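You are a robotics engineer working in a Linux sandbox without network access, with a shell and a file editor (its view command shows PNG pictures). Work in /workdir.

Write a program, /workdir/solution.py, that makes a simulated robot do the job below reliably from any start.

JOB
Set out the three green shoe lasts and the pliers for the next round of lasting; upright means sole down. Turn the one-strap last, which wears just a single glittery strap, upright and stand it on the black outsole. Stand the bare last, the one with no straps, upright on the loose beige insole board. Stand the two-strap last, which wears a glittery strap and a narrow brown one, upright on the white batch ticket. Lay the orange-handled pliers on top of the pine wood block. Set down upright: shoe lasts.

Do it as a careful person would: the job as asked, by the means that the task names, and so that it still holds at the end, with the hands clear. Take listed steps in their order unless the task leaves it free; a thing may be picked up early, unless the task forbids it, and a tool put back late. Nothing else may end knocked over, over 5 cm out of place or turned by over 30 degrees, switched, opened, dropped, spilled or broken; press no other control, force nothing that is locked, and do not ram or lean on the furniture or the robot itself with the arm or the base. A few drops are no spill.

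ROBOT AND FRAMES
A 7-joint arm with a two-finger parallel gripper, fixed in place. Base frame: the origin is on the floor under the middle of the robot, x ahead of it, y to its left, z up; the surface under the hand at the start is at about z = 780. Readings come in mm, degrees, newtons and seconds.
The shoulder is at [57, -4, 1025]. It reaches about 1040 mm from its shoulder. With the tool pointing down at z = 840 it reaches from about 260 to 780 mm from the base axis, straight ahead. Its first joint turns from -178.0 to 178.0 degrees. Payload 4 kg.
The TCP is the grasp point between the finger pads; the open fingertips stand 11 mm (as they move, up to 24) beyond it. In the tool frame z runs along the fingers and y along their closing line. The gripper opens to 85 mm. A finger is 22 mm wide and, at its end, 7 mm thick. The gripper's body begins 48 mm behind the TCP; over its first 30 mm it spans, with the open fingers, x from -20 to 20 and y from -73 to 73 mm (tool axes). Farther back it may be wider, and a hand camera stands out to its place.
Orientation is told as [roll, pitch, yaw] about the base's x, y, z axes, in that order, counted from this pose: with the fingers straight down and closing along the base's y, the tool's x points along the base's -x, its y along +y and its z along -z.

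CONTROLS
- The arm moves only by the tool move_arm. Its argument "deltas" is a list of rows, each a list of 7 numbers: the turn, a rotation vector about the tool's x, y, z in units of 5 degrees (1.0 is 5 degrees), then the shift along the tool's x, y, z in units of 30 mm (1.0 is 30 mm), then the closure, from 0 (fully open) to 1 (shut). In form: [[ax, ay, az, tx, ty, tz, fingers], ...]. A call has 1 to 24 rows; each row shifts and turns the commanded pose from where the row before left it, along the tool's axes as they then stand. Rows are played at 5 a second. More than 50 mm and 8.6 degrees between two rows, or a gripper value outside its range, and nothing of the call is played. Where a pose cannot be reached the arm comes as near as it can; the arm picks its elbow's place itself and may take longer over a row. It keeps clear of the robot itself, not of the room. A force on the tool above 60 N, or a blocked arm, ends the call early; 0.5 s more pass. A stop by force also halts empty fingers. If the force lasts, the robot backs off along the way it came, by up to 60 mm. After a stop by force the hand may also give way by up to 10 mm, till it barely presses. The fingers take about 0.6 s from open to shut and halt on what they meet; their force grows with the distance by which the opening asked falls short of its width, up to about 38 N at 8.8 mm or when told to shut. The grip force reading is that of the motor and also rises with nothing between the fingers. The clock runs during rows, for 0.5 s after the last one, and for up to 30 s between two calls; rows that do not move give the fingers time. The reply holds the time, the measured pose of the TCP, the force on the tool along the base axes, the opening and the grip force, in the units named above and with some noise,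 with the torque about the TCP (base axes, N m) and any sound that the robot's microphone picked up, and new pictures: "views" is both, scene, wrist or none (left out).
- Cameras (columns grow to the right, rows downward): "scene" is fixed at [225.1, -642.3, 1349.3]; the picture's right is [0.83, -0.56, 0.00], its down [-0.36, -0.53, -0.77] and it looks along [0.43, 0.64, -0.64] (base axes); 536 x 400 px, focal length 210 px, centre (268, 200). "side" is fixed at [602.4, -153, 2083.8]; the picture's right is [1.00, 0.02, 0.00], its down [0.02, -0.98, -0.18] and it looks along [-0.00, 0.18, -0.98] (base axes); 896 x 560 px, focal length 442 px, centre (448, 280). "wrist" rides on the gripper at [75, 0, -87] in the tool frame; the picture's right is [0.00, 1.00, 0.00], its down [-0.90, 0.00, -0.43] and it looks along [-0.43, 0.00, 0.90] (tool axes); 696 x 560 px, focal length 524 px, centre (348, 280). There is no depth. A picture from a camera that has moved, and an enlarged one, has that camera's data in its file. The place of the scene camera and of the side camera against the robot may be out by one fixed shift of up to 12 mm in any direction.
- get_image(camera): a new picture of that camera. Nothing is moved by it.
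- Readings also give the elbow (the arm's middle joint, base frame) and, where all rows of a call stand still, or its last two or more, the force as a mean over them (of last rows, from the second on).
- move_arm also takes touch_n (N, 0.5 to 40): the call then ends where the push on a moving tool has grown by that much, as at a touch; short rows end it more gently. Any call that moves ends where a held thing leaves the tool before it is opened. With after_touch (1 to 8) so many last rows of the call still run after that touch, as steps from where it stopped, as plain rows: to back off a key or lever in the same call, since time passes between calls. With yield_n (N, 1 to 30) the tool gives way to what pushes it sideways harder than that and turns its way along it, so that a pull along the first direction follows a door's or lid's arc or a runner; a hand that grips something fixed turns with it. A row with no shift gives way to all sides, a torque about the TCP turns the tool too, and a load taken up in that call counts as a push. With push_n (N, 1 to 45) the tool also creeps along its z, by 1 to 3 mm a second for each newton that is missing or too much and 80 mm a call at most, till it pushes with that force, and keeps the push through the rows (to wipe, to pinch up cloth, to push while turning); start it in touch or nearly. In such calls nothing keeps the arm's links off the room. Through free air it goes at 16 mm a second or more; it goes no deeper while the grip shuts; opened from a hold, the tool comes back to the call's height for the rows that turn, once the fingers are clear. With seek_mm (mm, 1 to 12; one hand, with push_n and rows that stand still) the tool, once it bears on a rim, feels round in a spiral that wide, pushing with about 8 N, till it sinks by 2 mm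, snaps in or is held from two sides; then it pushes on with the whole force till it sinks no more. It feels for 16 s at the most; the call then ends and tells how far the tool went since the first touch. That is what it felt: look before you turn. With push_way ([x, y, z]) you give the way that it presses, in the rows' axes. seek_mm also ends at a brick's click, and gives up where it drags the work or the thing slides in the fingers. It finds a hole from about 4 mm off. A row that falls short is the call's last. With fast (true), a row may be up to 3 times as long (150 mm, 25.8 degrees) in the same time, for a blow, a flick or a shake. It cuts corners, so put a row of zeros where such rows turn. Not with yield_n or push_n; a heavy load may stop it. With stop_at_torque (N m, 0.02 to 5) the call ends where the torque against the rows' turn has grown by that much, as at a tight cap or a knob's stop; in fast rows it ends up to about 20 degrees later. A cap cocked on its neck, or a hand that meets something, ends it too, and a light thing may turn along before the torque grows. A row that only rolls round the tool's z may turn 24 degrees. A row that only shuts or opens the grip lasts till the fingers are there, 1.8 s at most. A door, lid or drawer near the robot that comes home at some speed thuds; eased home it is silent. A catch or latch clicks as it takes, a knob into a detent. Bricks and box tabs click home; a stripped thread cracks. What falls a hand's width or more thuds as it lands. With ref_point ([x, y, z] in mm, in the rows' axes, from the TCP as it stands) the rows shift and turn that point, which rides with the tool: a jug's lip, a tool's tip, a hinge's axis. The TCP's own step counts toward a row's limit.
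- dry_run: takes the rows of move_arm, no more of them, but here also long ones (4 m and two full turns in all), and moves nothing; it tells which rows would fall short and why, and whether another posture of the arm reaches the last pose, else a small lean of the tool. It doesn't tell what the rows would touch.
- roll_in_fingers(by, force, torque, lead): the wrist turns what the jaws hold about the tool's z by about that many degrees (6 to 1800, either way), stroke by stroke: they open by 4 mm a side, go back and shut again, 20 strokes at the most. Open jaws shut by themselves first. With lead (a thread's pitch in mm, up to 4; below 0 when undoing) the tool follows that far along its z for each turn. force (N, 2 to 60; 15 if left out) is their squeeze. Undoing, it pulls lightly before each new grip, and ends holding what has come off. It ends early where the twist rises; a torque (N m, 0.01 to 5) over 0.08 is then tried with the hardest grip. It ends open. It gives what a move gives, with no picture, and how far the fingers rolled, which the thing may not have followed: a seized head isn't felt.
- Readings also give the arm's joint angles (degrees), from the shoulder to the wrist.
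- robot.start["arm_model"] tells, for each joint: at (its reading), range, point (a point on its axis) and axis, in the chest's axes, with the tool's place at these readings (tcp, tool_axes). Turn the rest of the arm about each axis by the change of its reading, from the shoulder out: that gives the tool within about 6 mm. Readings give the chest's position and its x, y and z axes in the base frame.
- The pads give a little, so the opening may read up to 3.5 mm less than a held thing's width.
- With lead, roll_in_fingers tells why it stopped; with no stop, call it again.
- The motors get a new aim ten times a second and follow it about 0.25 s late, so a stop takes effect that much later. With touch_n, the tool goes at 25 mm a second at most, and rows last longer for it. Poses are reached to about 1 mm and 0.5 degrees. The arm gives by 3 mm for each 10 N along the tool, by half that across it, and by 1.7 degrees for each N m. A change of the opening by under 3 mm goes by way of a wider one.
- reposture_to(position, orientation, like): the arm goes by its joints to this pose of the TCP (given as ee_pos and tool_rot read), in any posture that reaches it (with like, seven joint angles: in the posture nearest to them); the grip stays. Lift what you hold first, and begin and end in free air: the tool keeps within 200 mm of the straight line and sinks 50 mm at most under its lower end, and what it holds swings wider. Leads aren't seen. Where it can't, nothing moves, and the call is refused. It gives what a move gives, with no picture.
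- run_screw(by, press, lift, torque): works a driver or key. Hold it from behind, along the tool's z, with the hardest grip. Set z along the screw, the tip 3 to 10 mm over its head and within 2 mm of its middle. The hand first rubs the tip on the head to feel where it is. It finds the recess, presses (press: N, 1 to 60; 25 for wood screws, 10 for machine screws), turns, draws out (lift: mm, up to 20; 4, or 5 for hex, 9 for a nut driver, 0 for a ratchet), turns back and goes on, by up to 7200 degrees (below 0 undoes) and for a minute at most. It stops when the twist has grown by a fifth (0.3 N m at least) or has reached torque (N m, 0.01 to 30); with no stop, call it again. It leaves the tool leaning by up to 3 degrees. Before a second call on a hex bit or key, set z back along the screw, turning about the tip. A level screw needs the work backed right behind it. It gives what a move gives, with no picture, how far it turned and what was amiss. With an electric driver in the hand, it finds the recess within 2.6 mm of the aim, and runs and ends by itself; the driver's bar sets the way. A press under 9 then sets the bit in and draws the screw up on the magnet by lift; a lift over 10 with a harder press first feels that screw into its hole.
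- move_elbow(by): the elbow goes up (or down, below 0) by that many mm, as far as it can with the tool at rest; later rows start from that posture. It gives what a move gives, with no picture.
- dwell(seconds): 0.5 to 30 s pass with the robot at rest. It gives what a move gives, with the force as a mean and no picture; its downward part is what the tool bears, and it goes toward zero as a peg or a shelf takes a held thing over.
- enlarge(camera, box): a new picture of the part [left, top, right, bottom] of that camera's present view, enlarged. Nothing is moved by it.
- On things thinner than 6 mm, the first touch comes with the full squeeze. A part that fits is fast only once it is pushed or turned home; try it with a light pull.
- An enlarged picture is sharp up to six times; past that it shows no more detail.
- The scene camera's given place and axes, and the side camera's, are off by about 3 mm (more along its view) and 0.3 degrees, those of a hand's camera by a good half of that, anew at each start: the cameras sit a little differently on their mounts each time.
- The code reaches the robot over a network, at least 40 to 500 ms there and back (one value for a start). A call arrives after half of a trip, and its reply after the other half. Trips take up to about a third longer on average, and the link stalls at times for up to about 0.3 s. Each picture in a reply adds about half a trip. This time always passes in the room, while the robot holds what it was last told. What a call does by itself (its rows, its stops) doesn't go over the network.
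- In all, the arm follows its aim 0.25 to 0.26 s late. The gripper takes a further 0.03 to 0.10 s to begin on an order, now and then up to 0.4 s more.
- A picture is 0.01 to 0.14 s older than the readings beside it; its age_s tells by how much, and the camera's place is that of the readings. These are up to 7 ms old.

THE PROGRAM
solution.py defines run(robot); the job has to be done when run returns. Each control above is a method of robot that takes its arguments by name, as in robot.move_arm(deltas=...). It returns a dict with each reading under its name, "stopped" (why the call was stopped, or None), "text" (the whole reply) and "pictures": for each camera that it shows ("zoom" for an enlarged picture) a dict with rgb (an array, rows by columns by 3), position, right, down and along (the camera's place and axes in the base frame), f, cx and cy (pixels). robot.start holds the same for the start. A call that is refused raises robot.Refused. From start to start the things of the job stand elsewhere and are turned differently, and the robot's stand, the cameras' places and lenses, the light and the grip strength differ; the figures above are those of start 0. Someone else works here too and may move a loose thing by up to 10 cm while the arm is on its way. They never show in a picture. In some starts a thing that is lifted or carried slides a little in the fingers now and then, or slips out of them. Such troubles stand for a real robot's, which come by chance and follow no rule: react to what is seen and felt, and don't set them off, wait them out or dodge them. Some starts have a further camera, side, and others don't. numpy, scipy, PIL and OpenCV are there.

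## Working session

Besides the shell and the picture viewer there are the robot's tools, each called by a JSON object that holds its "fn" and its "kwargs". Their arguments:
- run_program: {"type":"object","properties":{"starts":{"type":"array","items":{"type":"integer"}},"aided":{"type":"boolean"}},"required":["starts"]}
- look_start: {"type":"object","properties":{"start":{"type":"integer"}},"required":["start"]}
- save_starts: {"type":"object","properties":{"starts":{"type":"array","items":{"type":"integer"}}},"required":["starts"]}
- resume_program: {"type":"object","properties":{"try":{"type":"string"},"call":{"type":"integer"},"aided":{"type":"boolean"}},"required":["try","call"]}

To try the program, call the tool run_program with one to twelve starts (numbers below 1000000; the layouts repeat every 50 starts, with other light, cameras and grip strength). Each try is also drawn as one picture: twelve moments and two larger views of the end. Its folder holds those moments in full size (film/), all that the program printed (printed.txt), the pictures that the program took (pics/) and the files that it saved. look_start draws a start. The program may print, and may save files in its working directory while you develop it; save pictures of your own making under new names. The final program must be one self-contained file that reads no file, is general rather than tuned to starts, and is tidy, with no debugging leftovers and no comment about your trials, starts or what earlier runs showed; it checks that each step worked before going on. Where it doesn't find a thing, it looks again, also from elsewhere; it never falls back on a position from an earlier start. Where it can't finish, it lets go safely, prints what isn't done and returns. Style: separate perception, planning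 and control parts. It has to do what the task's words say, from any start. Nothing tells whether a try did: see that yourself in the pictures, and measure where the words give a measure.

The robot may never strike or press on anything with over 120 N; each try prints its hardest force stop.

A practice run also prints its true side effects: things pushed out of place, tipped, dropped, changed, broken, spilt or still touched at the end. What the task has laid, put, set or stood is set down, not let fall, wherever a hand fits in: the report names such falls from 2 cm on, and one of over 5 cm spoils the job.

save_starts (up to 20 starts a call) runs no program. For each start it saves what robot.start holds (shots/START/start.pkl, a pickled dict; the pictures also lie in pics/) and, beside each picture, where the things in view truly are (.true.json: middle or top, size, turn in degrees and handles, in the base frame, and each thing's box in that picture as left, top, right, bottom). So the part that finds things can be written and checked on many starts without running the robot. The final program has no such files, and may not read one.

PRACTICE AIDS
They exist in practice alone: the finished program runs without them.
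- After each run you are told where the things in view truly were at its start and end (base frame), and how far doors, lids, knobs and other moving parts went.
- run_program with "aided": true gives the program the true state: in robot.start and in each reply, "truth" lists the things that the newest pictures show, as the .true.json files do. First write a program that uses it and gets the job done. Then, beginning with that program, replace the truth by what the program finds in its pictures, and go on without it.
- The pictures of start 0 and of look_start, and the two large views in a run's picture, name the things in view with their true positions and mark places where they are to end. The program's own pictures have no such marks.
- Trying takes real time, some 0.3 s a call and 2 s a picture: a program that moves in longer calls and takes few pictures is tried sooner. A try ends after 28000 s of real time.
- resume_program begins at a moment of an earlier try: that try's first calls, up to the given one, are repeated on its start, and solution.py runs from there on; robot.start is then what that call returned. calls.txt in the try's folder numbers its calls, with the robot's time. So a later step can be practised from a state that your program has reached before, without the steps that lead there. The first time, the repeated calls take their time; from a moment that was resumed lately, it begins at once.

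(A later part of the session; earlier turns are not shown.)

```bash
cd /workdir && cat parts/c_perception.py
```

```text
# ----------------------------------------------------------------------------
# Perception: the shapes are drawn into the wrist pictures and moved till they fit
# ----------------------------------------------------------------------------

CAMERA_IN_TOOL = shift(75, 0, -87) @ turn_y(-25.66) @ turn_z(90)

Fit = namedtuple("Fit", "shape pose agreement seen")


def ramp(value, zero, one):
    return np.clip((value - zero) / (one - zero), 0, 1)


def disc(radius):
    return cv2.getStructuringElement(cv2.MORPH_ELLIPSE, (2 * max(1, round(radius)) + 1,) * 2)


def surroundings(shape, drawn, pixel):
    """The pixels by which a fit is judged: the ticket's own paper, for the others also a rim round them."""
    return (cv2.erode(drawn, disc(2 / pixel)) if shape is TICKET else cv2.dilate(drawn, disc(10 / pixel))) > 0


class Camera:
    """A pinhole camera, and the drawing of shapes as it sees them."""

    def __init__(self, pose, focal, centre, size):
        self.pose, self.focal, self.centre, self.size = pose, focal, np.asarray(centre, float), size
        self.place, self.from_base = pose[:3, 3], inverse(pose)

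    def project(self, points):
        local = apply(self.from_base, points)
        return self.centre - 0.5 + self.focal * local[..., :2] / np.maximum(local[..., 2:], 10)

    def point_at(self, pixel, z):
        ray = self.pose[:3, :3] @ [*((np.asarray(pixel) + 0.5 - self.centre) / self.focal), 1]
        return self.place + ray * (z - self.place[2]) / min(ray[2], -0.05)

    def pixel_size(self, point):
        return max(apply(self.from_base, point)[2], 100) / self.focal

    def draw(self, shape, pose):
        """A picture with 2 where the shape shows its colour and 1 on the rest of it."""
        quads = apply(pose, shape.quads)
        rays = quads.mean(1) - self.place
        facing = np.flatnonzero(np.einsum("ij,ij->i", shape.normals @ pose[:3, :3].T, rays) < 0)
        if shape in LASTS:
            facing = facing[np.argsort(-np.linalg.norm(rays[facing], axis=1))]
        else:
            facing = facing[::-1]
        picture = np.zeros(self.size[::-1], np.uint8)
        for corners, painted in zip(np.round(16 * self.project(quads[facing])).astype(np.int32), shape.painted[facing]):
            cv2.fillConvexPoly(picture, corners, 2 if painted else 1, shift=4)
        return picture

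    def window(self, middle, reach, scale):
        """The camera of a reduced square cut-out, so many pixels to each side of the middle."""
        half = int(np.ceil(reach * scale))
        return Camera(self.pose, self.focal * scale, (self.centre - 0.5 - middle) * scale + half, (2 * half, 2 * half))


class View:
    """A wrist picture, sorted into the colours of the things."""

    def __init__(self, picture, gap, gains=None):
        pose = np.eye(4)
        pose[:3] = np.transpose([picture[key] for key in ("right", "down", "along", "position")])
        rgb = np.asarray(picture["rgb"], np.float32)
        self.camera = Camera(pose, picture["f"], (picture["cx"], picture["cy"]), rgb.shape[1::-1])
        self.clear = ~self.finger_mask(gap)
        if gains is None:
            finger = np.median(rgb[cv2.erode(np.uint8(~self.clear), disc(25)) > 0], axis=0)
            sample = rgb[~self.clear & (np.abs(rgb - finger).max(2) < 10)].mean(0)
            gains = sample.mean() / sample
        self.gains = gains
        self.rgb = rgb * np.float32(gains)
        self.maps = {}

    def finger_mask(self, gap):
        mask = np.zeros(self.camera.size[::-1], np.uint8)
        tool = self.camera.pose @ inverse(CAMERA_IN_TOOL)
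        for part in hand_boxes(gap)[:6]:
            corners = self.camera.project(apply(tool, box_corners(part[:6] + part[6] * np.tile([-1, 1], 3))))
            cv2.fillConvexPoly(mask, cv2.convexHull(corners.astype(np.int32)), 1)
        return cv2.dilate(mask, disc(5)) > 0

    def colour(self, name):
        """How surely each pixel shows this colour, from 0 to 1."""
        if name not in self.maps:
            self.maps[name] = self.sort(name).astype(np.float32)
        return self.maps[name]

    def sort(self, name):
        hue, saturation, value = cv2.split(cv2.cvtColor(cv2.GaussianBlur(self.rgb, (0, 0), 1), cv2.COLOR_RGB2HSV))
        chroma = saturation * value
        pixel = self.camera.pixel_size(self.camera.point_at(self.camera.centre, BENCH_Z))
        if name == "olive":
            return ramp(hue, 50, 58) * ramp(hue, 100, 88) * ramp(chroma, 11, 18) * ramp(saturation, .06, .12)
        if name == "tan":
            glare = ramp(value, 225, 245)
            return (ramp(hue, 22, 28) * ramp(hue - 22 * glare, 54, 48) * ramp(saturation + .13 * glare, .2, .27)
                    * ramp(value, 50, 70))
        if name == "orange":
            narrow = cv2.morphologyEx(saturation, cv2.MORPH_TOPHAT, disc(10 / pixel))
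            return (ramp(hue, 22, 28) * ramp(hue, 47, 42) * ramp(saturation, .3, .44) * ramp(narrow, .05, .11)
                    * ramp(value, 55, 75))
        if name == "yellow":
            return ramp(hue, 39, 43) * ramp(hue, 60, 54) * ramp(saturation, .5, .6) * ramp(value, 55, 75)
        if name == "black":
            small = cv2.resize(np.where(self.clear, value, 255), None, fx=.25, fy=.25, interpolation=cv2.INTER_AREA)
            ground = cv2.resize(cv2.morphologyEx(small, cv2.MORPH_CLOSE, disc(14 / pixel)), self.camera.size)
            return ramp(value / (ground + 1), .8, .68) * ramp(saturation, .24, .16) * ramp(value, 150, 125)
        if name == "edge":
            return ramp(cv2.morphologyEx(np.log(value + 5), cv2.MORPH_GRADIENT, disc(3)), .18, .3)
        grey = cv2.GaussianBlur(self.rgb[..., :2].mean(2), (0, 0), .6)
        paper = cv2.morphologyEx(grey, cv2.MORPH_CLOSE, disc(max(2, 2.5 / pixel)))
        plain = cv2.erode(ramp(saturation, .22, .16) * ramp(paper, 90, 120), disc(3 / pixel))
        return ramp(1 - grey / (paper + 1), .025, .11) * plain

    def cut(self, colour, point, reach, pixel, hidden):
        """A cut-out round a point, with pixels of about this size: its camera, the colour and what is in sight."""
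        size = self.camera.pixel_size(point)
        scale = min(1.0, size / pixel)
        camera = self.camera.window(self.camera.project(point), reach / size, scale)
        warp = np.c_[scale * np.eye(2), camera.centre - 0.5 - scale * (self.camera.centre - 0.5)]
        shown = cv2.warpAffine(cv2.GaussianBlur(self.colour(colour), (0, 0), 0.7 / scale), warp, camera.size)
        known = cv2.warpAffine(np.uint8(self.clear), warp, camera.size, flags=cv2.INTER_NEAREST)
        for shape, pose in hidden.items():
            known[cv2.dilate(camera.draw(shape, pose), disc(3 / pixel)) > 0] = 0
        return camera, shown, known.astype(np.float32)

    def refine(self, shape, pose, hidden, moved=None, steps=(5, 5, 3), pixel=None):
        """The best fit near a pose; `moved` maps the free numbers to a pose and slides it over the bench by default."""
        pixel = pixel or (0.9 if shape in (TICKET, PLIERS) else 1.6)
        area = apply(pose, shape.middle), shape.radius + 50, pixel, hidden
        camera, shown, known = self.cut(shape.colour, *area)
        evidence = (2 * shown - 1) * known
        moved = moved or (lambda x, y, yaw: shift(*(pose[:3, 3] + [x, y, 0])) @ turn_z(yaw) @ shift(*-pose[:3, 3]) @ pose)
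        simplex = np.vstack([np.zeros(len(steps)), np.diag(steps)])
        best = minimize(lambda numbers: -evidence[camera.draw(shape, moved(*numbers)) == 2].sum(), simplex[0],
                        method="Nelder-Mead", options=dict(initial_simplex=simplex, xatol=.3, fatol=1e9, maxfev=150))
        pose = moved(*best.x)
        drawn = camera.draw(shape, pose)
        expected = cv2.GaussianBlur(np.float32(drawn == 2), (0, 0), 0.7)
        zone = known * surroundings(shape, drawn, pixel)
        agreement = (np.minimum(expected, shown) * zone).sum() / ((np.maximum(expected, shown) * zone).sum() + 1)
        if shape is OUTSOLE:  # shadows and glare can be as dark, but they have no sharp outline
            outline = known * (drawn > cv2.erode(drawn, disc(1)))
            edges = self.cut("edge", *area)[1]
            agreement *= ramp((edges * outline).sum() / (outline.sum() + 1), .35, .7)
        return Fit(shape, pose, agreement, (expected * known).sum() / (expected.sum() + 1))

    def guesses(self, shape, point, hidden, level, reach=110):
        """Rough poses of a shape round a point, the likeliest first."""
        pixel = 2.0 if shape is TICKET else 2.5 if shape is PLIERS else 4.5
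        camera, shown, known = self.cut(shape.colour, point, shape.radius + reach + 25, pixel, hidden)
        shown = cv2.GaussianBlur(shown, (0, 0), 1.0)
        evidence, middle = (shown - 0.4) * known, camera.project(point)
        stamp = camera.window(middle, (shape.radius + 25) / camera.pixel_size(point), 1.0)
        found = []
        for stance, yaw in product(shape.stances, range(0, 360, 6 if shape in (TICKET, PLIERS) else 12)):
            pose = shift(z=level) @ on_bench(0, 0, yaw) @ stance
            pose = shift(*(point - apply(pose, shape.middle))[:2]) @ pose
            drawn = stamp.draw(shape, pose)
            inside = np.float32(drawn == 2)
            around = np.float32(surroundings(shape, drawn, pixel)) * (1 - inside)
            scores = cv2.matchTemplate(evidence, inside / (inside.sum() + 1) - around / (around.sum() + 1), cv2.TM_CCORR)
            _, score, _, corner = cv2.minMaxLoc(scores)
            offset = np.array(corner) - (np.array(scores.shape[::-1]) - 1) / 2
            start = apply(pose, shape.middle)
            found.append((score, shift(*(camera.point_at(camera.project(start) + offset, start[2]) - start)) @ pose))
        found.sort(key=lambda entry: -entry[0])
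        picked = []
        for score, pose in found:
            if score > max(0.15, 0.8 * found[0][0]) and all(difference(pose, other)[1] > 40 for other in picked):
                picked.append(pose)
        return picked[:4]

    def spots(self, shape, hidden):
        """The places on the bench's level that show most of a shape's colour."""
        point = self.camera.point_at(self.camera.centre, BENCH_Z)
        size = self.camera.pixel_size(point)
        camera, shown, known = self.cut(shape.colour, point, size * max(self.camera.size) / 2, 5.0, hidden)
        amount = cv2.GaussianBlur(shown * known, (0, 0), 6)
        spots = []
        while len(spots) < 5 and amount.max() > (0.06 if shape in (TICKET, PLIERS) else 0.25):
            peak = cv2.minMaxLoc(amount)[3]
            cv2.circle(amount, peak, 22, 0, -1)
            spots.append(camera.point_at(peak, BENCH_Z + shape.middle[2]))
        return [spot for spot in spots if 300 < np.hypot(*spot[:2]) < 1250]

    def search(self, shape, hidden, spots=None, level=0):
        """Fits of a shape anywhere in the picture, or round the given spots."""
        return [self.refine(shape, pose, hidden) for spot in (self.spots(shape, hidden) if spots is None else spots)
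                for pose in self.guesses(shape, spot, hidden, level)]

    def in_hand(self, shape, tool, held):
        """Where a held thing now sits in the fingers: it may have swung about the pads or slid between them."""
        def moved(swing, x, z):
            return tool @ shift(x, 0, z + 12) @ turn_y(swing) @ shift(z=-12) @ held

        fits = [self.refine(shape, tool @ held, {}, lambda swing, x, z: moved(swing + first, x, z), (4, 4, 4), 0.7)
                for first in (0, -20, 20)]
        return max(fits, key=lambda fit: fit.agreement + 0.02 * (fit is fits[0]))


def quality(fit):
    return fit.agreement * min(1, fit.seen + 0.2)


def is_upright(pose):
    return tilt(pose) < 20


def top_of(shape, pose):
    return apply(pose, shape.corners)[:, 2].max()


def middle_of(shape, pose):
    return apply(pose, shape.middle)


def is_on_target(shape, things):
    """Whether a thing stands or lies squarely on the thing that the job names for it."""
    target = TARGETS[shape]
    pose = inverse(things[target]) @ things[shape]
    if shape is PLIERS:
        return (np.abs(apply(pose, [PLIERS_BALANCE, 3, 0])[:2]) < [40, 20]).all() and pose[2, 3] > 20
    if shape is TWO_STRAP:
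        return is_upright(pose) and (np.abs(pose[:2, 3]) < [36, 22]).all()
    return is_upright(pose) and (np.abs(pose[:2, 3]) < [16, 11]).all() and abs(heading(pose)) < 8
```

```bash
cd /workdir && cat parts/d_plan.py
```

```text
# ----------------------------------------------------------------------------
# Planning: reach, room for the hand, grips and paths
# ----------------------------------------------------------------------------


class Kinematics:
    """The arm as it stands with its elbow straight above the line from shoulder to wrist."""

    def __init__(self, start):
        model = start["arm_model"]
        chest, axes = np.array(start["chest position"]), np.array(start["chest axes"])
        joints = chest + np.array(model["point"]) @ axes
        self.shoulder = np.append(joints[0, :2], joints[1, 2])
        self.upper_arm = np.linalg.norm(joints[3] - joints[1])
        self.forearm = np.linalg.norm(joints[5] - joints[3])
        self.hand = np.linalg.norm(chest + np.array(model["tcp"]) @ axes - joints[5])
        self.limits = np.array(model["range"], float)

    def pose(self, q):
        return (shift(*self.shoulder) @ turn_z(q[0]) @ turn_y(q[1]) @ shift(z=self.upper_arm)
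                @ turn_y(q[3]) @ shift(z=self.forearm) @ turn_z(-q[4]) @ turn_y(q[5])
                @ turn_z(180 - q[6]) @ shift(z=self.hand))

    def elbow(self, q):
        return apply(shift(*self.shoulder) @ turn_z(q[0]) @ turn_y(q[1]), [0, 0, self.upper_arm])

    def postures(self, pose):
        """Both sets of joint angles for a tool pose, or none where it is out of reach."""
        x, y, z = pose[:3, 3] - self.hand * pose[:3, 2] - self.shoulder
        a, b = self.upper_arm, self.forearm
        cosine = (x * x + y * y + z * z - a * a - b * b) / (2 * a * b)
        if abs(cosine) >= 1:
            return []
        elbow = np.arccos(cosine)
        rise = np.arctan2(np.hypot(x, y), z) - np.arctan2(b * np.sin(elbow), a + b * cosine)
        q1, q2, q4 = np.degrees([np.arctan2(y, x), rise, elbow])
        m = (turn_z(q1) @ turn_y(q2 + q4)).T[:3, :3] @ pose[:3, :3]
        q5, q6, q7 = np.degrees([-np.arctan2(m[1, 2], m[0, 2]), np.arccos(np.clip(m[2, 2], -1, 1)),
                                 np.pi - np.arctan2(m[2, 1], -m[2, 0])])
        return [np.array([q1, q2, 0, q4, wrap(q5 + flip), sign * q6, wrap(q7 + flip)])
                for flip, sign in ((0, 1), (180, -1))]

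    def slack(self, q):
        """Degrees left to the nearest joint limit; a nearly straight elbow counts as one."""
        return min((q - self.limits[:, 0]).min(), (self.limits[:, 1] - q).min(), q[3] - 8)

    def posture(self, pose):
        """The usable posture with the least twisted forearm, or None."""
        usable = [q for q in self.postures(pose) if self.slack(q) > 4]
        return min(usable, key=lambda q: abs(q[4]), default=None)

    def track(self, poses, q):
        """The least slack along a path begun in posture q; below zero where the arm cannot follow."""
        slack, leap = np.inf, 50
        for pose in poses:
            nearest = min(self.postures(pose), key=lambda other: np.abs(other - q).max(), default=None)
            if nearest is None:
                return -1
            if abs(nearest[5]) < 20:  # with a straight wrist, the two rolls can stand in for each other
                slack, leap = min(slack, nearest[3] - 8), 100
                continue
            if np.abs(nearest - q).max() > leap:
                return -1
            q, slack, leap = nearest, min(slack, self.slack(nearest)), 50
        return slack

    def best_start(self, poses):
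        """The posture in which to begin a path, and the slack that it leaves."""
        options = [(self.track(poses, q), q) for q in self.postures(poses[0])]
        return max(options, key=lambda option: min(option[0], 20) - abs(option[1][4]) / 30, default=(-1, None))

    def reach(self, pose):
        return max(map(self.slack, self.postures(pose)), default=-1)

    def raised(self, pose, height):
        """A tool pose this much higher, drawn in toward the robot as far as the reach asks for."""
        inward = -np.append(pose[:2, 3], 0) / np.hypot(*pose[:2, 3])
        options = [shift(*(inward * way + [0, 0, height])) @ pose for way in range(0, 90, 10)]
        return next((option for option in options if self.reach(option) > 14), options[0])

    def swing(self, q_from, q_to):
        """Tool poses along the straight way in joint space, close enough together for rows."""
        count = int(np.ceil(np.abs(q_to - q_from).max() / 4)) + 1
        return [self.pose(q_from + (q_to - q_from) * k / count) for k in range(1, count + 1)]



class Room:
    """The things that stand about, for measuring how near the hand or a carried thing comes to them."""

    def __init__(self, things):
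        self.points = np.vstack([apply(pose, shape.points) for shape, pose in things.items()] + [[[0, 0, 0]]])
        self.tree = cKDTree(self.points)

    def for_hand(self, poses, gap, first_box=0):
        boxes, least = hand_boxes(gap)[first_box:], 100.0
        for pose in poses:
            local = apply(inverse(pose), self.points)
            local = local[(np.abs(local[:, :2]) < 150).all(1) & (local[:, 2] < 80)][:, None]
            outside = np.maximum(np.maximum(boxes[:, 0:6:2] - local, local - boxes[:, 1:6:2]), 0)
            least = np.min(np.linalg.norm(outside, axis=2) - boxes[:, 6], initial=least)
        return least

    def for_thing(self, shape, poses):
        points = np.vstack([apply(pose, shape.points[::2]) for pose in poses])
        return min(100.0, self.tree.query(points, distance_upper_bound=100)[0].min())


def hand_height(poses, gap, first_box=0):
    """How far the hand stays above the bench."""
    boxes, rows = hand_boxes(gap)[first_box:], np.array(poses)[:, None, 2]
    lowest = np.minimum(rows[..., :3] * boxes[:, 0:6:2], rows[..., :3] * boxes[:, 1:6:2]).sum(2)
    return (lowest + rows[..., 3] - boxes[:, 6]).min() - BENCH_Z


def without(things, *shapes):
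    return {shape: pose for shape, pose in things.items() if shape not in shapes}


def shortfall(value, enough, least):
    """A cost that is nothing at `enough`, grows below it, and rules a plan out below `least`."""
    return np.inf if value < least else 10 * max(0, (enough - value) / (enough - least)) ** 2


def cheapest(options, complete):
    """Completes (cost, ...) options in their order, till none of the rest can beat the best plan."""
    best_cost, best = np.inf, None
    for cost, *option in sorted(options, key=lambda entry: entry[0]):
        if cost >= best_cost - 0.5:
            break
        extra, plan = complete(*option)
        if cost + extra < best_cost:
            best_cost, best = cost + extra, plan
    return best


def cylinder_path(a, b, winding=0):
    """Poses from a to b round the robot's axis; `winding` adds whole turns of the heading."""
    (r0, az0), (r1, az1) = ((np.hypot(*p[:2, 3]), np.degrees(np.arctan2(p[1, 3], p[0, 3]))) for p in (a, b))
    turn = wrap(heading(b @ inverse(a)) - (az1 - az0)) + 360 * winding + az1 - az0
    count = int(max(np.hypot(r1 - r0, np.radians(az1 - az0) * max(r0, r1)) / 30, abs(turn) / 7)) + 1
    path = []
    for share in np.linspace(0, 1, count + 1)[1:]:
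        pose = turn_z(turn * share) @ a
        pose[:3, 3] = apply(turn_z(az0 + (az1 - az0) * share),
                            [r0 + (r1 - r0) * share, 0, a[2, 3] + (b[2, 3] - a[2, 3]) * share])
        path.append(pose)
    return path


Grip = namedtuple("Grip", "pose open_gap held_gap")
Transfer = namedtuple("Transfer", "grip hover posture goal")
Roll = namedtuple("Roll", "hover posture grip path away end")

LAST_BALANCE, PLIERS_BALANCE = -17.0, -5.0


def leaning(lean, side, flip):
    return turn_x(side) @ turn_y(lean) @ turn_z(flip) @ TOOL_DOWN


def pad_corner(orientation, gap):
    """The way from the TCP to where the pads reach lowest: the middle of their ends, or a corner if they lean."""
    return apply(orientation, [-11 * np.clip(orientation[2, 0] / 0.25, -1, 1), 0, fingertip(gap)])


def grips(shape):
    """Grips across a standing thing at its balance point, in its own frame, each with its cost."""
    if shape is PLIERS:
        for lean, flip in product(range(-60, 61, 10), (0, 180)):
            turn = leaning(lean, 0, flip)
            pose = shift(*([PLIERS_BALANCE, 3, 1.5] - pad_corner(turn, 44))) @ turn
            yield (lean / 25) ** 2, Grip(pose, 68, 44)
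        return
    # The flanks taper upward, so the pads go as low as the palm allows: lowest when it leans over the instep.
    for lean, side, flip in product((-45, -35, -25, -15, 0, 12, 20, 30, 40, 48), (0, -7, 7, -14, 14, -20, 20), (0, 180)):
        low = np.interp(lean, [-45, -30, -15, 0, 20, 30, 48], [62, 52, 45, 38, 33, 29, 33])
        gap = np.interp(low, [28, 62], [69, 47])
        turn = leaning(lean, side, flip)
        pose = shift(*([LAST_BALANCE - 3 * (lean < 0), 0, low] - pad_corner(turn, gap))) @ turn
        cost = np.interp(lean, [-45, -15, 0, 12, 20, 30, 48], [7, 3, 4, 0.7, 0, 0.2, 4])
        yield cost + (side / 7) ** 2 * (1 + (lean <= 0)) + 0.5 * (flip == 0), Grip(pose, 85, gap)


def goals(shape, things):
    """Poses in which a thing stands where the job wants it, each with its cost."""
    target = things[TARGETS[shape]]
    if shape is ONE_STRAP:
        return [(0, target @ shift(z=4))]
    if shape is BARE:
        return [(0, target @ shift(z=3))]
    options = []
    for yaw in range(0, 360, 15):
        across = abs(np.sin(np.radians(yaw)))
        if shape is PLIERS:
            options.append((6 * across, target @ turn_z(yaw) @ shift(-PLIERS_BALANCE / 2, -2, 35)))
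        else:
            goal = target @ turn_z(yaw) @ shift(np.interp(across, [0.5, 0.9], [20, -4]), 0, 2)
            if across < 0.3 or on_known_bench(apply(goal, [[-100, 0, 0]]), things):
                options.append((6 * across, goal))
    return options


def on_known_bench(points, things):
    """Whether the points lie between things that stand on the bench, or on the robot's far side of them."""
    marks = np.array([pose[:2, 3] for pose in things.values()])
    marks = np.vstack([marks, marks * (1 + 200 / np.linalg.norm(marks, axis=1, keepdims=True))])
    edges = ConvexHull(marks).equations
    return (np.asarray(points)[:, :2] @ edges[:, :2].T + edges[:, 2]).max() < 10


class Planner:
    """Chooses views, grips and paths that are within reach and leave room."""

    def __init__(self, kinematics):
        self.kinematics = kinematics

    def viewpoint(self, azimuth, radius, height, slant, sideways=0):
        """The tool pose and posture that put the camera at a place, looking down and outward; None if out of reach."""
        pose = (turn_z(azimuth) @ shift(radius, 0, height) @ turn_y(-slant) @ turn_x(sideways) @ TOOL_DOWN
                @ inverse(CAMERA_IN_TOOL))
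        posture = self.kinematics.posture(pose)
        return None if posture is None or posture[3] < 25 else (pose, posture)

    def close_viewpoint(self, point, distance, sideways):
        """The steepest view of a point that is within reach, from straight on or so many degrees to the side."""
        azimuth, radius = np.degrees(np.arctan2(point[1], point[0])), np.hypot(*point[:2])
        for slant in range(0, 50, 5):
            place = apply(shift(radius, 0, point[2]) @ turn_y(-slant) @ turn_x(sideways), [0, 0, distance])
            found = self.viewpoint(azimuth + np.degrees(np.arctan2(place[1], place[0])), np.hypot(*place[:2]), place[2],
                                   slant - 5, sideways)
            if found:
                return found
        return None

    def carry(self, shape, held, tool, goal, things, gap):
        """The lowest roomy path of the tool up, across and to a little above the goal; with its cost and posture."""
        room, end = Room(without(things, shape)), goal @ inverse(held)
        best = np.inf, None, None
        for height, winding in product((45, 75, 110, 150), (0, -1, 1)):
            cost = height / 100 + abs(winding)
            if cost >= best[0]:
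                continue
            low = max(0, BENCH_Z + 15 - apply(tool @ held, shape.corners)[:, 2].min())
            top = end[2, 3] + height
            first, above = shift(z=low) @ tool, shift(z=20) @ end
            up, down = self.kinematics.raised(first, top - first[2, 3]), self.kinematics.raised(end, height)
            across = cylinder_path(up, down, winding)
            path = between(tool, first) + between(first, up) + across + between(down, above)
            slack, posture = self.kinematics.best_start([tool] + path + [end])
            cost += shortfall(slack, 14, 3)
            if cost < best[0]:
                way = across[:-1] or across
                cost += shortfall(min(room.for_thing(shape, [pose @ held for pose in way]),
                                      room.for_hand(way[::2], gap)), 35, 8)
                best = min(best, (cost, path, posture), key=lambda entry: entry[0])
        return best

    def transfer(self, shape, things, places):
        """The best grip for taking a standing thing to one of the places."""
        start, room, itself = things[shape], Room(without(things, shape)), Room({shape: np.eye(4)})

        def station(pose, grip):
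            tool = pose @ grip.pose
            cost = shortfall(self.kinematics.reach(tool), 16, 4)
            if cost < np.inf:
                cost += shortfall(room.for_hand([tool, tool @ shift(z=-40), tool @ shift(z=-80)], grip.open_gap, 2), 15, 2)
            return cost

        def complete(grip, goal):
            cost = station(goal, grip)
            if cost == np.inf:
                return cost, None
            tool = start @ grip.pose
            extra, _, posture = self.carry(shape, inverse(grip.pose), tool, goal, things, grip.held_gap)
            hover = self.hover(tool)
            if posture is None or self.kinematics.track(between(tool, hover), posture) < 4:
                return np.inf, None
            posture = min(self.kinematics.postures(hover), key=lambda q: np.abs(q - posture).max())
            return cost + extra, Transfer(grip, hover, posture, goal)

        picks = [(cost + station(start, grip), grip) for cost, grip in grips(shape)
                 if itself.for_hand([grip.pose], grip.held_gap, 6) > 2
                 and hand_height([start @ grip.pose], grip.open_gap, 2) > 5]
        crowd = Room(without(things, shape, TARGETS[shape]))
        places = [(cost + shortfall(crowd.for_thing(shape, [goal]), 20, 0.5), goal) for cost, goal in places]
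        return cheapest([(a + b, grip, goal) for (a, grip), (b, goal) in product(picks, places)], complete)

    def stopover(self, shape, things):
        """A transfer to a free place from which the thing can be gripped anew and taken to its goal."""
        start, room, places = things[shape], Room(without(things, shape)), []
        for radius, azimuth, yaw in product((540, 620, 700, 760), range(-90, 111, 6), range(0, 360, 30)):
            pose = turn_z(azimuth) @ on_bench(radius, 0, yaw)
            way = min(difference(pose, other)[0] for other in (start, things[TARGETS[shape]]))
            if way < 420 and on_known_bench(apply(pose, [[-90, 0, 0], [45, 0, 0]]), things):
                gap = room.tree.query(apply(pose, shape.corners))[0].min()
                if gap > 25:
                    places.append((way / 150 + difference(pose, start)[1] / 120 + shortfall(gap, 60, 15), pose))
        for cost, pose in sorted(places, key=lambda place: place[0])[:60]:
            plan = self.transfer(shape, things, [(0, pose)])
            if plan and self.transfer(shape, {**things, shape: pose}, goals(shape, things)):
                return plan
        return None

    def hover(self, tool):
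        """Where the hand waits before it goes in along its fingers."""
        return self.kinematics.raised(tool @ shift(z=-100), max(0, BENCH_Z + 150 - apply(tool, [0, 0, -100])[2]))

    def roll(self, shape, things):
        """Takes a lying last by its toe, makes room for it and rolls it onto its sole, with its heel on the bench."""
        start, room = things[shape], Room(without(things, shape))
        side = -np.sign(start[2, 1])
        rolling = rolling_poses(shape, side)
        frame = start @ inverse(shape.stances[1 if side > 0 else 2])
        heel = apply(rolling[0], [-95, 0, 30]) * [1, 1, 0]

        def complete(slant, swing, pull):
            grip = (shift(*(shape.toe + [2, -22 * side, -1])) @ turn_y(-24) @ turn_z(-side * slant)
                    @ turn_y(-90) @ turn_z(-90 * side))
            swung = [frame @ shift(*heel) @ turn_z(a) @ shift(*-heel) for a in np.linspace(0, swing, abs(swing) // 4 + 1)]
            pulled = [swung[-1] @ shift(x) for x in range(15, pull + 1, 15)]
            moved = [f @ rolling[0] for f in swung + pulled] + [(swung + pulled)[-1] @ pose for pose in rolling[1:]]
            end = moved.pop()
            tool, path = start @ grip, [pose @ grip for pose in moved]
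            before = tool @ shift(z=-70)
            back = -path[-1][:3, 2] * [1, 1, 0]
            out = shift(*(75 * back / np.linalg.norm(back))) @ path[-1]
            away = between(path[-1], out) + between(out, self.kinematics.raised(out, 130))
            hover = self.kinematics.raised(before, 50)
            slack, posture = self.kinematics.best_start([hover, before, tool] + path + away)
            cost = shortfall(slack, 14, 3) + shortfall(hand_height([tool] + path, 60), 6, 0)
            if cost < np.inf and on_known_bench(apply(end, [[-100, 0, 0], [45, 0, 0]]), things):
                cost += shortfall(room.for_thing(shape, moved[::2] + [end]), 22, 2)
                cost += shortfall(room.for_hand([hover, before, tool] + path[::2] + away[:4], 60), 22, 2)
                return cost, Roll(hover, posture, tool, path, away, end)
            return np.inf, None

        return cheapest([(abs(slant - 48) / 6 + abs(swing) / 12 + pull / 40, slant, swing, pull)
                         for slant, swing, pull in product((48, 38, 58), range(-72, 73, 12), range(0, 151, 30))], complete)


def rolling_poses(shape, side):
    """A last with its forepart just off the bench, from lying to nearly upright, and then standing; its heel rolls."""
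    rear = shape.corners[shape.corners[:, 0] < -50]
    poses = [shape.stances[1 if side > 0 else 2]]
    for angle, lift in [(LYING_TILT, 10), *((angle, 10) for angle in range(100, 19, -5)), (0, 0)]:
        pose = resting(shape.corners, -side * angle, lift)
        contact = rear[np.argmin(apply(pose, rear)[:, 2] + apply(poses[-1], rear)[:, 2])]
        poses.append(shift(*(apply(poses[-1], contact) - apply(pose, contact))[:2]) @ pose)
    return poses[1:]
```

```bash
cd /workdir && cat parts/e_arm.py parts/f_lookout.py parts/g_job.py
```

```text
# ----------------------------------------------------------------------------
# Control: moving the arm
# ----------------------------------------------------------------------------

FULL_GAP = 85.0
CRUISE = 190.0


class Arm:
    """Moves the arm and keeps its newest readings."""

    def __init__(self, robot):
        self.robot = robot
        self.kinematics = Kinematics(robot.start)
        self.closure = 0.0
        self.read(robot.start)
        self.aim = self.pose

    def read(self, reply):
        self.reply = reply
        self.pose = shift(*reply["ee_pos"]) @ TOOL_DOWN
        self.pose[:3, :3] = Rotation.from_euler("xyz", reply["tool_rot"], degrees=True).as_matrix() @ TOOL_DOWN[:3, :3]
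        self.joints = np.array(reply["joint angles"])
        self.gap = reply["finger_gap"]
        self.force = np.array(reply["ft_force"])
        self.torque = np.array(reply["wrist_torque"])

    def follow(self, poses, gaps=None, rest=0, **options):
        """Plays a path of tool poses; tells whether the tool got to its end."""
        rows, ends, at = [], [], self.aim
        for index, goal in enumerate(poses):
            if gaps is not None:
                self.closure = float(np.clip(1 - gaps[index] / FULL_GAP, 0, 1))
            for pose in between(at, goal, 48, 8.4):
                rows.append([*(rotvec_between(at, pose) / 5), *((inverse(at) @ pose)[:3, 3] / 30), self.closure])
                ends.append(pose)
                at = pose
        rows += [[0] * 6 + [self.closure]] * rest
        ends += [at] * rest
        for first in range(0, len(rows), 24):
            chunk = np.array(rows[first:first + 24], float)
            self.read(self.robot.move_arm(deltas=chunk.tolist(), **options))
            self.aim = ends[first + len(chunk) - 1]
            if self.reply["stopped"] or "out of reach" in self.reply["text"]:
                self.aim = self.pose
                return False
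        return True

    def line(self, goal, step=25.0, turn=6.0, **options):
        return self.follow(between(self.aim, goal, step, turn), **options)

    def set_gap(self, gap, rest=2):
        self.follow([self.aim], [gap], rest)

    def reposture(self, pose, q):
        orientation = Rotation.from_matrix(pose[:3, :3] @ TOOL_DOWN[:3, :3].T).as_euler("xyz", degrees=True)
        try:
            self.read(self.robot.reposture_to(position=pose[:3, 3].tolist(), orientation=orientation.tolist(),
                                              like=q.tolist()))
        except self.robot.Refused:
            return False
        distance, angle = difference(pose, self.pose)
        arrived = distance < 4 and angle < 2
        self.aim = pose if arrived else self.pose
        return arrived

    def nominal(self):
        """The planned kind of posture that is nearest to the real one, with its rolls wound as the real ones are."""
        options = [self.joints + wrap(q - self.joints) for q in self.kinematics.postures(self.aim)]
        return min(options, key=lambda q: np.abs(q - self.joints)[4:].sum(), default=self.joints)

    def raise_elbow(self):
        """The arm lets its elbow wander sideways; this brings it back up."""
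        if np.linalg.norm(self.kinematics.elbow(self.nominal()) - self.reply["elbow"]) > 90:
            self.read(self.robot.move_elbow(by=300))

    def has_posture(self, q):
        return (np.abs(self.joints - q)[4:].max() < 60
                and np.linalg.norm(self.kinematics.elbow(q) - self.reply["elbow"]) < 200)

    def travel(self, goal, posture):
        """Takes the empty hand to a pose and posture, above everything on the bench."""
        kinematics = self.kinematics
        self.raise_elbow()
        direct, ends = kinematics.swing(self.nominal(), posture), hand_height([self.aim, goal], FULL_GAP)
        if hand_height(direct, FULL_GAP) > min(ends, CRUISE) - 5 and (ends > 125 or len(direct) < 5):
            arrived = self.follow(direct[1::2] + [goal], rest=2)
            self.raise_elbow()
            if arrived and self.has_posture(posture):
                return True
        high_start, high_goal = (kinematics.raised(pose, max(0, CRUISE - hand_height([pose], FULL_GAP)))
                                 for pose in (self.aim, goal))
        posture = min(kinematics.postures(high_goal), key=lambda q: np.abs(q - posture).max(), default=posture)
        self.line(high_start, 40)
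        arrived = self.follow([shift(z=max(0, CRUISE - 30 - hand_height([pose], FULL_GAP))) @ pose
                               for pose in kinematics.swing(self.nominal(), posture)[1::2]] + [high_goal], rest=1)
        self.raise_elbow()
        if not (arrived and self.has_posture(posture)):
            arrived = self.reposture(high_goal, posture) or arrived
        return arrived and self.line(goal, 40, rest=2)

    def picture(self):
        return self.robot.get_image(camera="wrist")["pictures"]["wrist"]

    def load(self):
        """The mean force on the tool at rest."""
        self.follow([], rest=4)
        return self.force


class Unfinished(Exception):
    """A step of the job cannot be done."""


# Camera places for looking the bench over: radius, height, outward slant and azimuths.
SURVEYS = [(510, 1340, 13, range(-66, 100, 27)), (640, 1230, 24, range(-76, 100, 22)), (480, 1230, 0, range(-70, 106, 35))]
# Close looks at one thing: distance and sideways slant.
CLOSE_LOOKS = [(390, 0), (400, 20), (400, -20), (520, 0)]
# Agreement between shape and picture that is fair, and one that leaves no doubt.
FAIR = {"olive": .7, "tan": .8, "black": .62, "ink": .45, "orange": .5, "yellow": .45}
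SURE = {"olive": .83, "tan": .9, "black": .88, "ink": .55, "orange": .68, "yellow": .45}


class Lookout:
    """Takes the camera round and keeps the poses of the things up to date."""

    def __init__(self, arm, planner):
        self.arm, self.planner = arm, planner
        self.things, self.gains = {}, None

    def view(self):
        view = View(self.arm.picture(), self.arm.gap, self.gains)
        self.gains = view.gains
        return view

    def view_from(self, viewpoint):
        if viewpoint:
            self.arm.travel(*viewpoint)
        return self.view()

    def close_view(self, point, look=CLOSE_LOOKS[0]):
        return self.view_from(self.planner.close_viewpoint(point, *look))

    def covering(self, shape):
        """The known things that may hide part of a shape."""
        top = top_of(shape, self.things.get(shape, on_bench(0, 0, 0)))
        return {other: pose for other, pose in without(self.things, shape).items()
                if other in LASTS or top_of(other, pose) > top + 5}

    def survey(self, wanted):
        """Looks the bench over, from other places again if need be, till the wanted things are found."""
        for radius, height, slant, azimuths in SURVEYS:
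            if self.arm.joints[0] > 10:
                azimuths = azimuths[::-1]
            views = [self.view_from(self.planner.viewpoint(azimuth, radius, height, slant)) for azimuth in azimuths]
            for group in (LASTS, [STAPLER], [BLOCK], [INSOLE], [PLIERS], [OUTSOLE], [TICKET]):
                self.identify([shape for shape in group if shape in wanted and shape not in self.things], views)
            if all(shape in self.things or shape is STAPLER for shape in wanted):
                return

    def identify(self, shapes, views):
        """Gives each of these like shapes its best fit; a doubtful one has to bear a closer look."""
        fits = [fit for shape in shapes for view in views for fit in view.search(shape, self.covering(shape))]
        looked = []
        for fit in sorted(fits, key=quality, reverse=True):
            shape, point = fit.shape, middle_of(fit.shape, fit.pose)
            taken = [middle_of(other, self.things[other]) for other in shapes if other in self.things]
            if shape in self.things or any(np.linalg.norm(point - place) < 50 for place in taken + looked):
                continue
            if quality(fit) < SURE[shape.colour]:
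                if shape is STAPLER or len(looked) > 3 or quality(fit) < FAIR[shape.colour] / 3:
                    continue
                view = self.close_view(point)
                fit = max((found for other in shapes if other not in self.things
                           for found in view.search(other, self.covering(other), [point])), key=quality, default=None)
                if fit is None or quality(fit) < FAIR[shape.colour]:
                    looked.append(point)
                    continue
            self.things[fit.shape] = fit.pose

    def best_fit(self, view, shape, reach=260):
        """The best fit where the thing was last; unless that leaves no doubt, the best one within reach of there."""
        pose, hidden = self.things[shape], self.covering(shape)
        local, point = view.refine(shape, pose, hidden), middle_of(shape, pose)
        if local.agreement >= SURE[shape.colour] and local.seen > 0.4 and difference(local.pose, pose)[0] < 10:
            return local
        spots = [point] + [spot for spot in view.spots(shape, hidden) if 60 < np.linalg.norm(spot - point) < reach]
        fits = [local] + view.search(shape, hidden, spots)
        if shape is PLIERS:
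            fits += view.search(shape, without(hidden, BLOCK), spots, level=35)
            fits = [fit for fit in fits if self.over_block(fit.pose) == (fit.pose[2, 3] > BENCH_Z + 20)] or fits
        return max((fit for fit in fits if np.linalg.norm(middle_of(shape, fit.pose) - point) < reach), default=local,
                   key=lambda fit: quality(fit) + 0.02 * (fit is local))

    def over_block(self, pose):
        return BLOCK in self.things and (np.abs(apply(inverse(self.things[BLOCK]) @ pose, [0, 0, 0])[:2]) < [70, 35]).all()

    def follow_up(self, view, shape, least_seen):
        """Takes over the new place of a thing that has clearly moved; tells whether it has."""
        fit = self.best_fit(view, shape, reach=140)
        distance, angle = difference(fit.pose, self.things[shape])
        moved = fit.agreement >= SURE[shape.colour] and fit.seen >= least_seen and (distance > 8 or angle > 5)
        if moved:
            self.things[shape] = fit.pose
        return moved

    def follow_bystanders(self, view, subject):
        for shape, pose in without(self.things, subject, STAPLER).items():
            if view.refine(shape, pose, self.covering(shape)).seen > 0.9:
                self.follow_up(view, shape, 0.8)

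    def still_there(self, shape):
        """Whether a look from where the hand is bears out the known pose of a thing."""
        pose = self.things[shape]
        fit = self.view().refine(shape, pose, self.covering(shape))
        along, across, _ = np.abs((middle_of(shape, fit.pose) - middle_of(shape, pose)) @ turn_z(heading(pose))[:3, :3])
        return fit.agreement > 0.8 * FAIR[shape.colour] and along < 10 and across < 6 and difference(pose, fit.pose)[1] < 5

    def locate(self, shape):
        """Measures a thing from close by; looks from other sides, and then all over, if it doesn't show."""
        for _ in range(2):
            if shape not in self.things:
                self.survey([shape])
            for look in CLOSE_LOOKS if shape in self.things else []:
                view = self.close_view(middle_of(shape, self.things[shape]), look)
                fit = self.best_fit(view, shape)
                if fit.agreement >= FAIR[shape.colour] and fit.seen > 0.4:
                    self.things[shape] = fit.pose
                    self.follow_bystanders(view, shape)
                    return view
            self.things.pop(shape, None)
        raise Unfinished(f"the {shape.name} cannot be found")


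# ----------------------------------------------------------------------------
# The job
# ----------------------------------------------------------------------------

ATTEMPTS = 10


class Job:
    """Sets the things out one after the other, and looks after each move whether it has worked."""

    def __init__(self, robot):
        self.arm = Arm(robot)
        self.planner = Planner(self.arm.kinematics)
        self.lookout = Lookout(self.arm, self.planner)
        self.things = self.lookout.things
        self.doubted = None

    def run(self):
        self.lookout.survey([*TARGETS, *TARGETS.values(), STAPLER])
        undone = {}
        for _ in range(3):
            moves, undone = 0, {}
            for shape in TARGETS:
                try:
                    moves += self.set_out(shape)
                except (Unfinished, self.arm.robot.Refused) as reason:
                    undone[shape] = reason
                    self.let_go()
            if not moves:
                break
        self.arm.line(self.arm.kinematics.raised(self.arm.aim, 30), rest=2)
        for shape, reason in undone.items():
            print(f"Not done: the {shape.name} on the {TARGETS[shape].name}, as {reason}.")
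        if not undone:
            print("Done: the three lasts and the pliers are set out.")

    def set_out(self, shape):
        """Works on one thing till it is seen on its target; tells how many moves that took."""
        target = TARGETS[shape]
        for moves in range(ATTEMPTS):
            if target not in self.things:
                self.lookout.locate(target)
            view = self.lookout.locate(shape)
            if is_on_target(shape, self.things):
                self.lookout.follow_up(view, target, least_seen=0.4)
                if is_on_target(shape, self.things):
                    return moves
            if is_upright(self.things[shape]):
                self.move(shape)
            else:
                self.stand_up(shape)
        raise Unfinished("it would not stay there")

    def approach(self, shape, hover, posture):
        """Goes to where a grip begins and looks again; tells whether the thing is still where the plan has it."""
        if not self.arm.travel(hover, posture):
            return False
        doubted, self.doubted = self.doubted, self.things[shape]
        confirmed = doubted is not None and max(difference(doubted, self.things[shape])) < 4
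        if self.lookout.still_there(shape) or confirmed:
            self.doubted = None
        return self.doubted is None

    def reach_in(self, tool, gap, hover, way=70):
        """Goes in along the fingers, gently; backs out where they meet something."""
        arm = self.arm
        arm.closure = 1 - gap / FULL_GAP
        arm.line(tool @ shift(z=-way), rest=1)
        arm.line(tool, 8, touch_n=6, rest=1)
        if difference(arm.pose, tool)[0] < 5:
            return True
        self.back_out(hover)
        return False

    def back_out(self, hover):
        self.arm.line(self.arm.aim @ shift(z=-50), 15)
        self.arm.line(hover)
        self.arm.set_gap(FULL_GAP)

    def stand_up(self, shape):
        """Rolls a lying last onto its sole."""
        arm, lying = self.arm, self.things[shape]
        plan = self.planner.roll(shape, self.things)
        if plan is None:
            raise Unfinished("its toe cannot be reached to turn it")
        if not self.approach(shape, plan.hover, plan.posture) or not self.reach_in(plan.grip, 60, plan.hover):
            return
        arm.set_gap(0, rest=3)
        if not 20 < arm.gap < 46:
            arm.set_gap(60)
            return self.back_out(plan.hover)
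        if arm.follow(between(arm.aim, plan.path[0], 4) + plan.path[1:], rest=2):
            self.things[shape] = plan.end
        gap = arm.gap
        arm.follow([shift(z=-3 * k) @ arm.aim for k in (1, 2, 3, 4) for _ in range(3)],
                   [gap + 9 * k for k in (1, 2, 3, 4) for _ in range(3)], rest=2)
        offset = shift(*(arm.aim[:3, 3] - plan.path[-1][:3, 3])) @ shift(z=6)
        arm.follow([offset @ pose for pose in plan.away])
        arm.set_gap(FULL_GAP)

    def move(self, shape):
        """Takes a standing thing to its target, or to a stopover on the way there."""
        arm, target = self.arm, TARGETS[shape]
        if difference(self.things[shape], self.things[target])[0] > 90:
            self.lookout.locate(target)
        plan = (self.planner.transfer(shape, self.things, goals(shape, self.things))
                or self.planner.stopover(shape, self.things))
        if plan is None:
            raise Unfinished("no grip reaches both places")
        if not self.approach(shape, plan.hover, plan.posture):
            return
        tool, held = self.things[shape] @ plan.grip.pose, inverse(plan.grip.pose)
        _, path, _ = self.planner.carry(shape, held, tool, plan.goal, self.things, plan.grip.held_gap)
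        if path is None or not self.reach_in(tool, plan.grip.open_gap, plan.hover):
            return
        arm.set_gap(0, rest=3)
        if abs(arm.gap - plan.grip.held_gap) > 9:
            arm.set_gap(plan.grip.open_gap)
            return self.back_out(plan.hover)
        arm.line(path[0], 6)
        arm.follow(path[1:], rest=2)
        self.set_down(plan.grip.open_gap, 32)
        self.things[shape] = shift(z=plan.goal[2, 3] - (arm.pose @ held)[2, 3]) @ arm.pose @ held
        self.withdraw()

    def holding(self, grip):
        return self.arm.gap > 0.4 * grip.held_gap

    def set_down(self, gap, depth):
        """Lowers what the hand holds till it bears on something, and opens slowly."""
        arm = self.arm
        if arm.gap > 15:
            arm.line(shift(z=-depth) @ arm.aim, 2.5, touch_n=7)
        arm.follow([arm.aim] * 5, np.linspace(arm.gap + 4, gap, 5), rest=1)

    def withdraw(self):
        arm = self.arm
        arm.follow(between(arm.aim, arm.aim @ shift(z=-70), 15) + [self.planner.hover(arm.aim)])
        arm.set_gap(FULL_GAP)

    def let_go(self):
        """Puts down whatever is in the hand and clears it."""
        if self.arm.closure > 0.9:
            self.set_down(FULL_GAP, max(0, hand_height([self.arm.pose], self.arm.gap) - 2))
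            self.withdraw()


def run(robot):
    Job(robot).run()
```

```bash
cd /workdir && cat wrap.py ed.py mk.sh py solution.py; cat dev.py; ls runs
```

```text
# practice wrapper: logs what the job does, and compares with the truth when aided
import core, time, traceback
from dev import *
def ps(P): return '[%d %d %d] y%d t%d'%(*P[:3,3],round(heading(P)),round(tilt(P)))
class Proxy:
    def __init__(s,r): s.r=r; s.start=r.start; s.Refused=r.Refused; s.T={}; s.t=0; s.n=0; s.out=open('log.txt','w'); s.views=[]; s.quiet=None; s.note(r.start)
    def log(s,*a): print('%3d %3d'%(s.n,s.t),*a,file=s.out,flush=True)
    def note(s,o):
        s.t=o.get('time_s',s.t)
        for t in o.get('truth') or []:
            if t['name'] in NAMES:
                p=s.T.get(t['name'])
                if p and s.quiet!=NAMES[t['name']] and (np.linalg.norm(np.subtract(p['centre'],t['centre']))>3 or abs(wrap(p['yaw']-t['yaw']))>2): s.log('  TRUE',t['name'],p['centre'],p['yaw'],'->',t['centre'],t['yaw'],t['tilt'])
                s.T[t['name']]=t
    def __getattr__(s,k):
        def f(**kw):
            try: o=getattr(s.r,k)(**kw)
            except s.Refused as e: s.log('  REFUSED',k,str(e)[:150]); raise
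            s.n+=1; s.note(o)
            if 'changed by as much' in (o.get('stopped') or ''): s.log('  touch',o['ee_pos'],o['ft_force'],o['finger_gap'],s.quiet and [(t['centre'],t['tilt']) for t in s.T.values() if NAMES[t['name']] is s.quiet])
            elif o.get('stopped'): s.log('  stop:',o['stopped'][:110],o['ee_pos'],o['ft_force'],o['finger_gap'])
            elif k!='move_elbow' and 'out of reach' in o.get('text',''): s.log('  OUT OF REACH',o['ee_pos'],o['joint angles'])
            if k=='reposture_to': s.log('  reposture')
            if k=='get_image': s.views.append((s.n,o['pictures'],o.get('truth'),s.gap))
            s.gap=o.get('finger_gap',getattr(s,'gap',85))
            return o
        return f
def run(robot):
    R=Proxy(robot); R.gap=85; job=core.Job(R); core.print=lambda *a:(R.log('PRINT',*a),print(*a) if str(a[0])[:3] in('Not','Don') else 0)
    def err(sh):
        T=tposes(R.T)
        if sh not in T or sh not in job.things: return ''
        d=inverse(T[sh])@job.things[sh]; return 'err %s %.0f'%(apply(d,sh.middle)-sh.middle,np.linalg.norm(rotvec_between(np.eye(4),d)))
    def big(sh):
        T=tposes(R.T); return sh not in T or np.linalg.norm((middle_of(sh,T[sh])-middle_of(sh,job.things[sh]))[:2])>5 or (difference(T[sh],job.things[sh])[1]>4 and sh is not BLOCK)
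    def trace(obj,name,fmt):
        f=getattr(obj,name)
        def g(*a,**k):
            t0=time.process_time(); r=f(*a,**k); m=fmt(a,r); dt=time.process_time()-t0
            if m is not None: R.log(name,m,'(%ds)'%dt if dt>5 else '')
            return r
        setattr(obj,name,g)
    from tmp.p import gdesc
    trace(job.lookout,'survey',lambda a,r:'; '.join(s.name[:3]+' '+err(s) for s in job.things if big(s)))
    trace(job.lookout,'locate',lambda a,r:'%s %s %s'%(a[0].name,ps(job.things[a[0]]),err(a[0])) if big(a[0]) else None)
    trace(job.lookout,'best_fit',lambda a,r:None if (r.agreement>FAIR[a[1].colour] or r.seen<.1) and difference(r.pose,job.things[a[1]])[0]<8 else '%s %.2f seen %.2f %s d%d'%(a[1].name,r.agreement,r.seen,ps(r.pose),difference(r.pose,job.things[a[1]])[0]))
    trace(job,'reach_in',lambda a,r:None if r else r)
    trace(job,'set_out',lambda a,r:'%s moves %d ======'%(a[0].name,r))
    trace(job,'move',lambda a,r:None); trace(job,'stand_up',lambda a,r:'')
    trace(job.arm,'travel',lambda a,r:None if r else 'FAILED %s %s'%(ps(a[0]),job.arm.joints))
    trace(job.arm,'set_gap',lambda a,r:'%.0f F%.0f'%(job.arm.gap,job.arm.reply['finger_force']) if a[0]==0 else None)
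    f=job.approach
    def ap(sh,h,q):
        r=f(sh,h,q); R.log('approach',sh.name,gdesc(inverse(job.things[sh])@h),r); return r
    f2=job.reach_in
    def ri(*a):
        r=f2(*a); R.quiet=min(job.things,key=lambda s:np.linalg.norm(middle_of(s,job.things[s])-a[0][:3,3]) if s in TARGETS else 1e9); return r
    job.reach_in=ri
    f3=job.lookout.locate
    def lo(sh): R.quiet=None; return f3(sh)
    job.lookout.locate=lo
    job.approach=ap
    try: job.run()
    except Exception: R.log(traceback.format_exc()); raise
    finally:
        T=tposes(R.T)
        if len(T)==8: R.log('END',*['%s %s y%d t%d;'%(s.name[:3],np.round((inverse(T[t])@T[s])[:3,3]).astype(int),round(heading(inverse(T[t])@T[s])),round(tilt(T[s]))) for s,t in TARGETS.items()])
        pickle.dump(R.views,open('pictures.pkl','wb'))
def sub(p,*pairs):
    p='/workdir/'+p; s=open(p).read()
    for a,b in zip(pairs[::2],pairs[1::2]):
        if isinstance(a,tuple): i=s.index(a[0]); j=s.index(a[1],i) if a[1] else len(s); s=s[:i]+b+s[j:]
        else: assert a in s,a; s=s.replace(a,b)
    open(p,'w').write(s)
cat /workdir/parts/*.py > /workdir/core.py
#!/bin/sh
sh /workdir/mk.sh; cd /workdir; PYTHONPATH=/workdir:$PYTHONPATH exec python "$@"
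import sys; sys.path.insert(0,'/workdir')
from wrap import run
import sys; sys.path.insert(0,'/workdir')
from core import *
from lib_dev import start,truth,save,load,montage,pickle,glob,json,os
np.set_printoptions(precision=1,suppress=True,linewidth=170)
NAMES={'one-strap shoe last':ONE_STRAP,'left-foot bare last':BARE,'two-strap shoe last':TWO_STRAP,'right outsole':OUTSOLE,'left insole board':INSOLE,'batch ticket':TICKET,'lasting pliers':PLIERS,'pine test block':BLOCK}
def tpose(t):
    sh=NAMES[t['name']]; c=np.array(t['centre'],float)
    st=sh.stances[1] if t['tilt']>60 and sh in LASTS else np.eye(4)
    R=turn_z(t['yaw'])@st; mid=apply(R,[0,0,t['size'][2]/2])
    P=shift(*(c-mid))@R
    if t['tilt']>60 or abs(P[2,3]-780)<1.6: P[2,3]=780+st[2,3]
    return P
def tposes(T):
    if isinstance(T,list): T={t['name']:t for t in T}
    return {NAMES[n]:tpose(t) for n,t in T.items() if n in NAMES}
def views(pat='runs/0*/views.pkl'):
    for f in sorted(glob.glob('/workdir/'+pat)):
        log,T=pickle.load(open(f,'rb')); yield f.split('/')[-2],log,T
def proj(pic,P):
    d=np.asarray(P,float)-pic['position']; z=d@pic['along']
    return np.stack([pic['cx']+pic['f']*(d@pic['right'])/z,pic['cy']+pic['f']*(d@pic['down'])/z],-1)-.5
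003_start2
004_start24
005_start24
006_start2
007_start2
008_start24
009_start24
010_start24
011_start0
011_start1
011_start13
011_start18
011_start2
011_start3
011_start4
011_start5
011_start6
011_start7
011_start8
011_start9
012_start24
013_start14
013_start24
013_start9
014_start14
014_start24
015_start14
```

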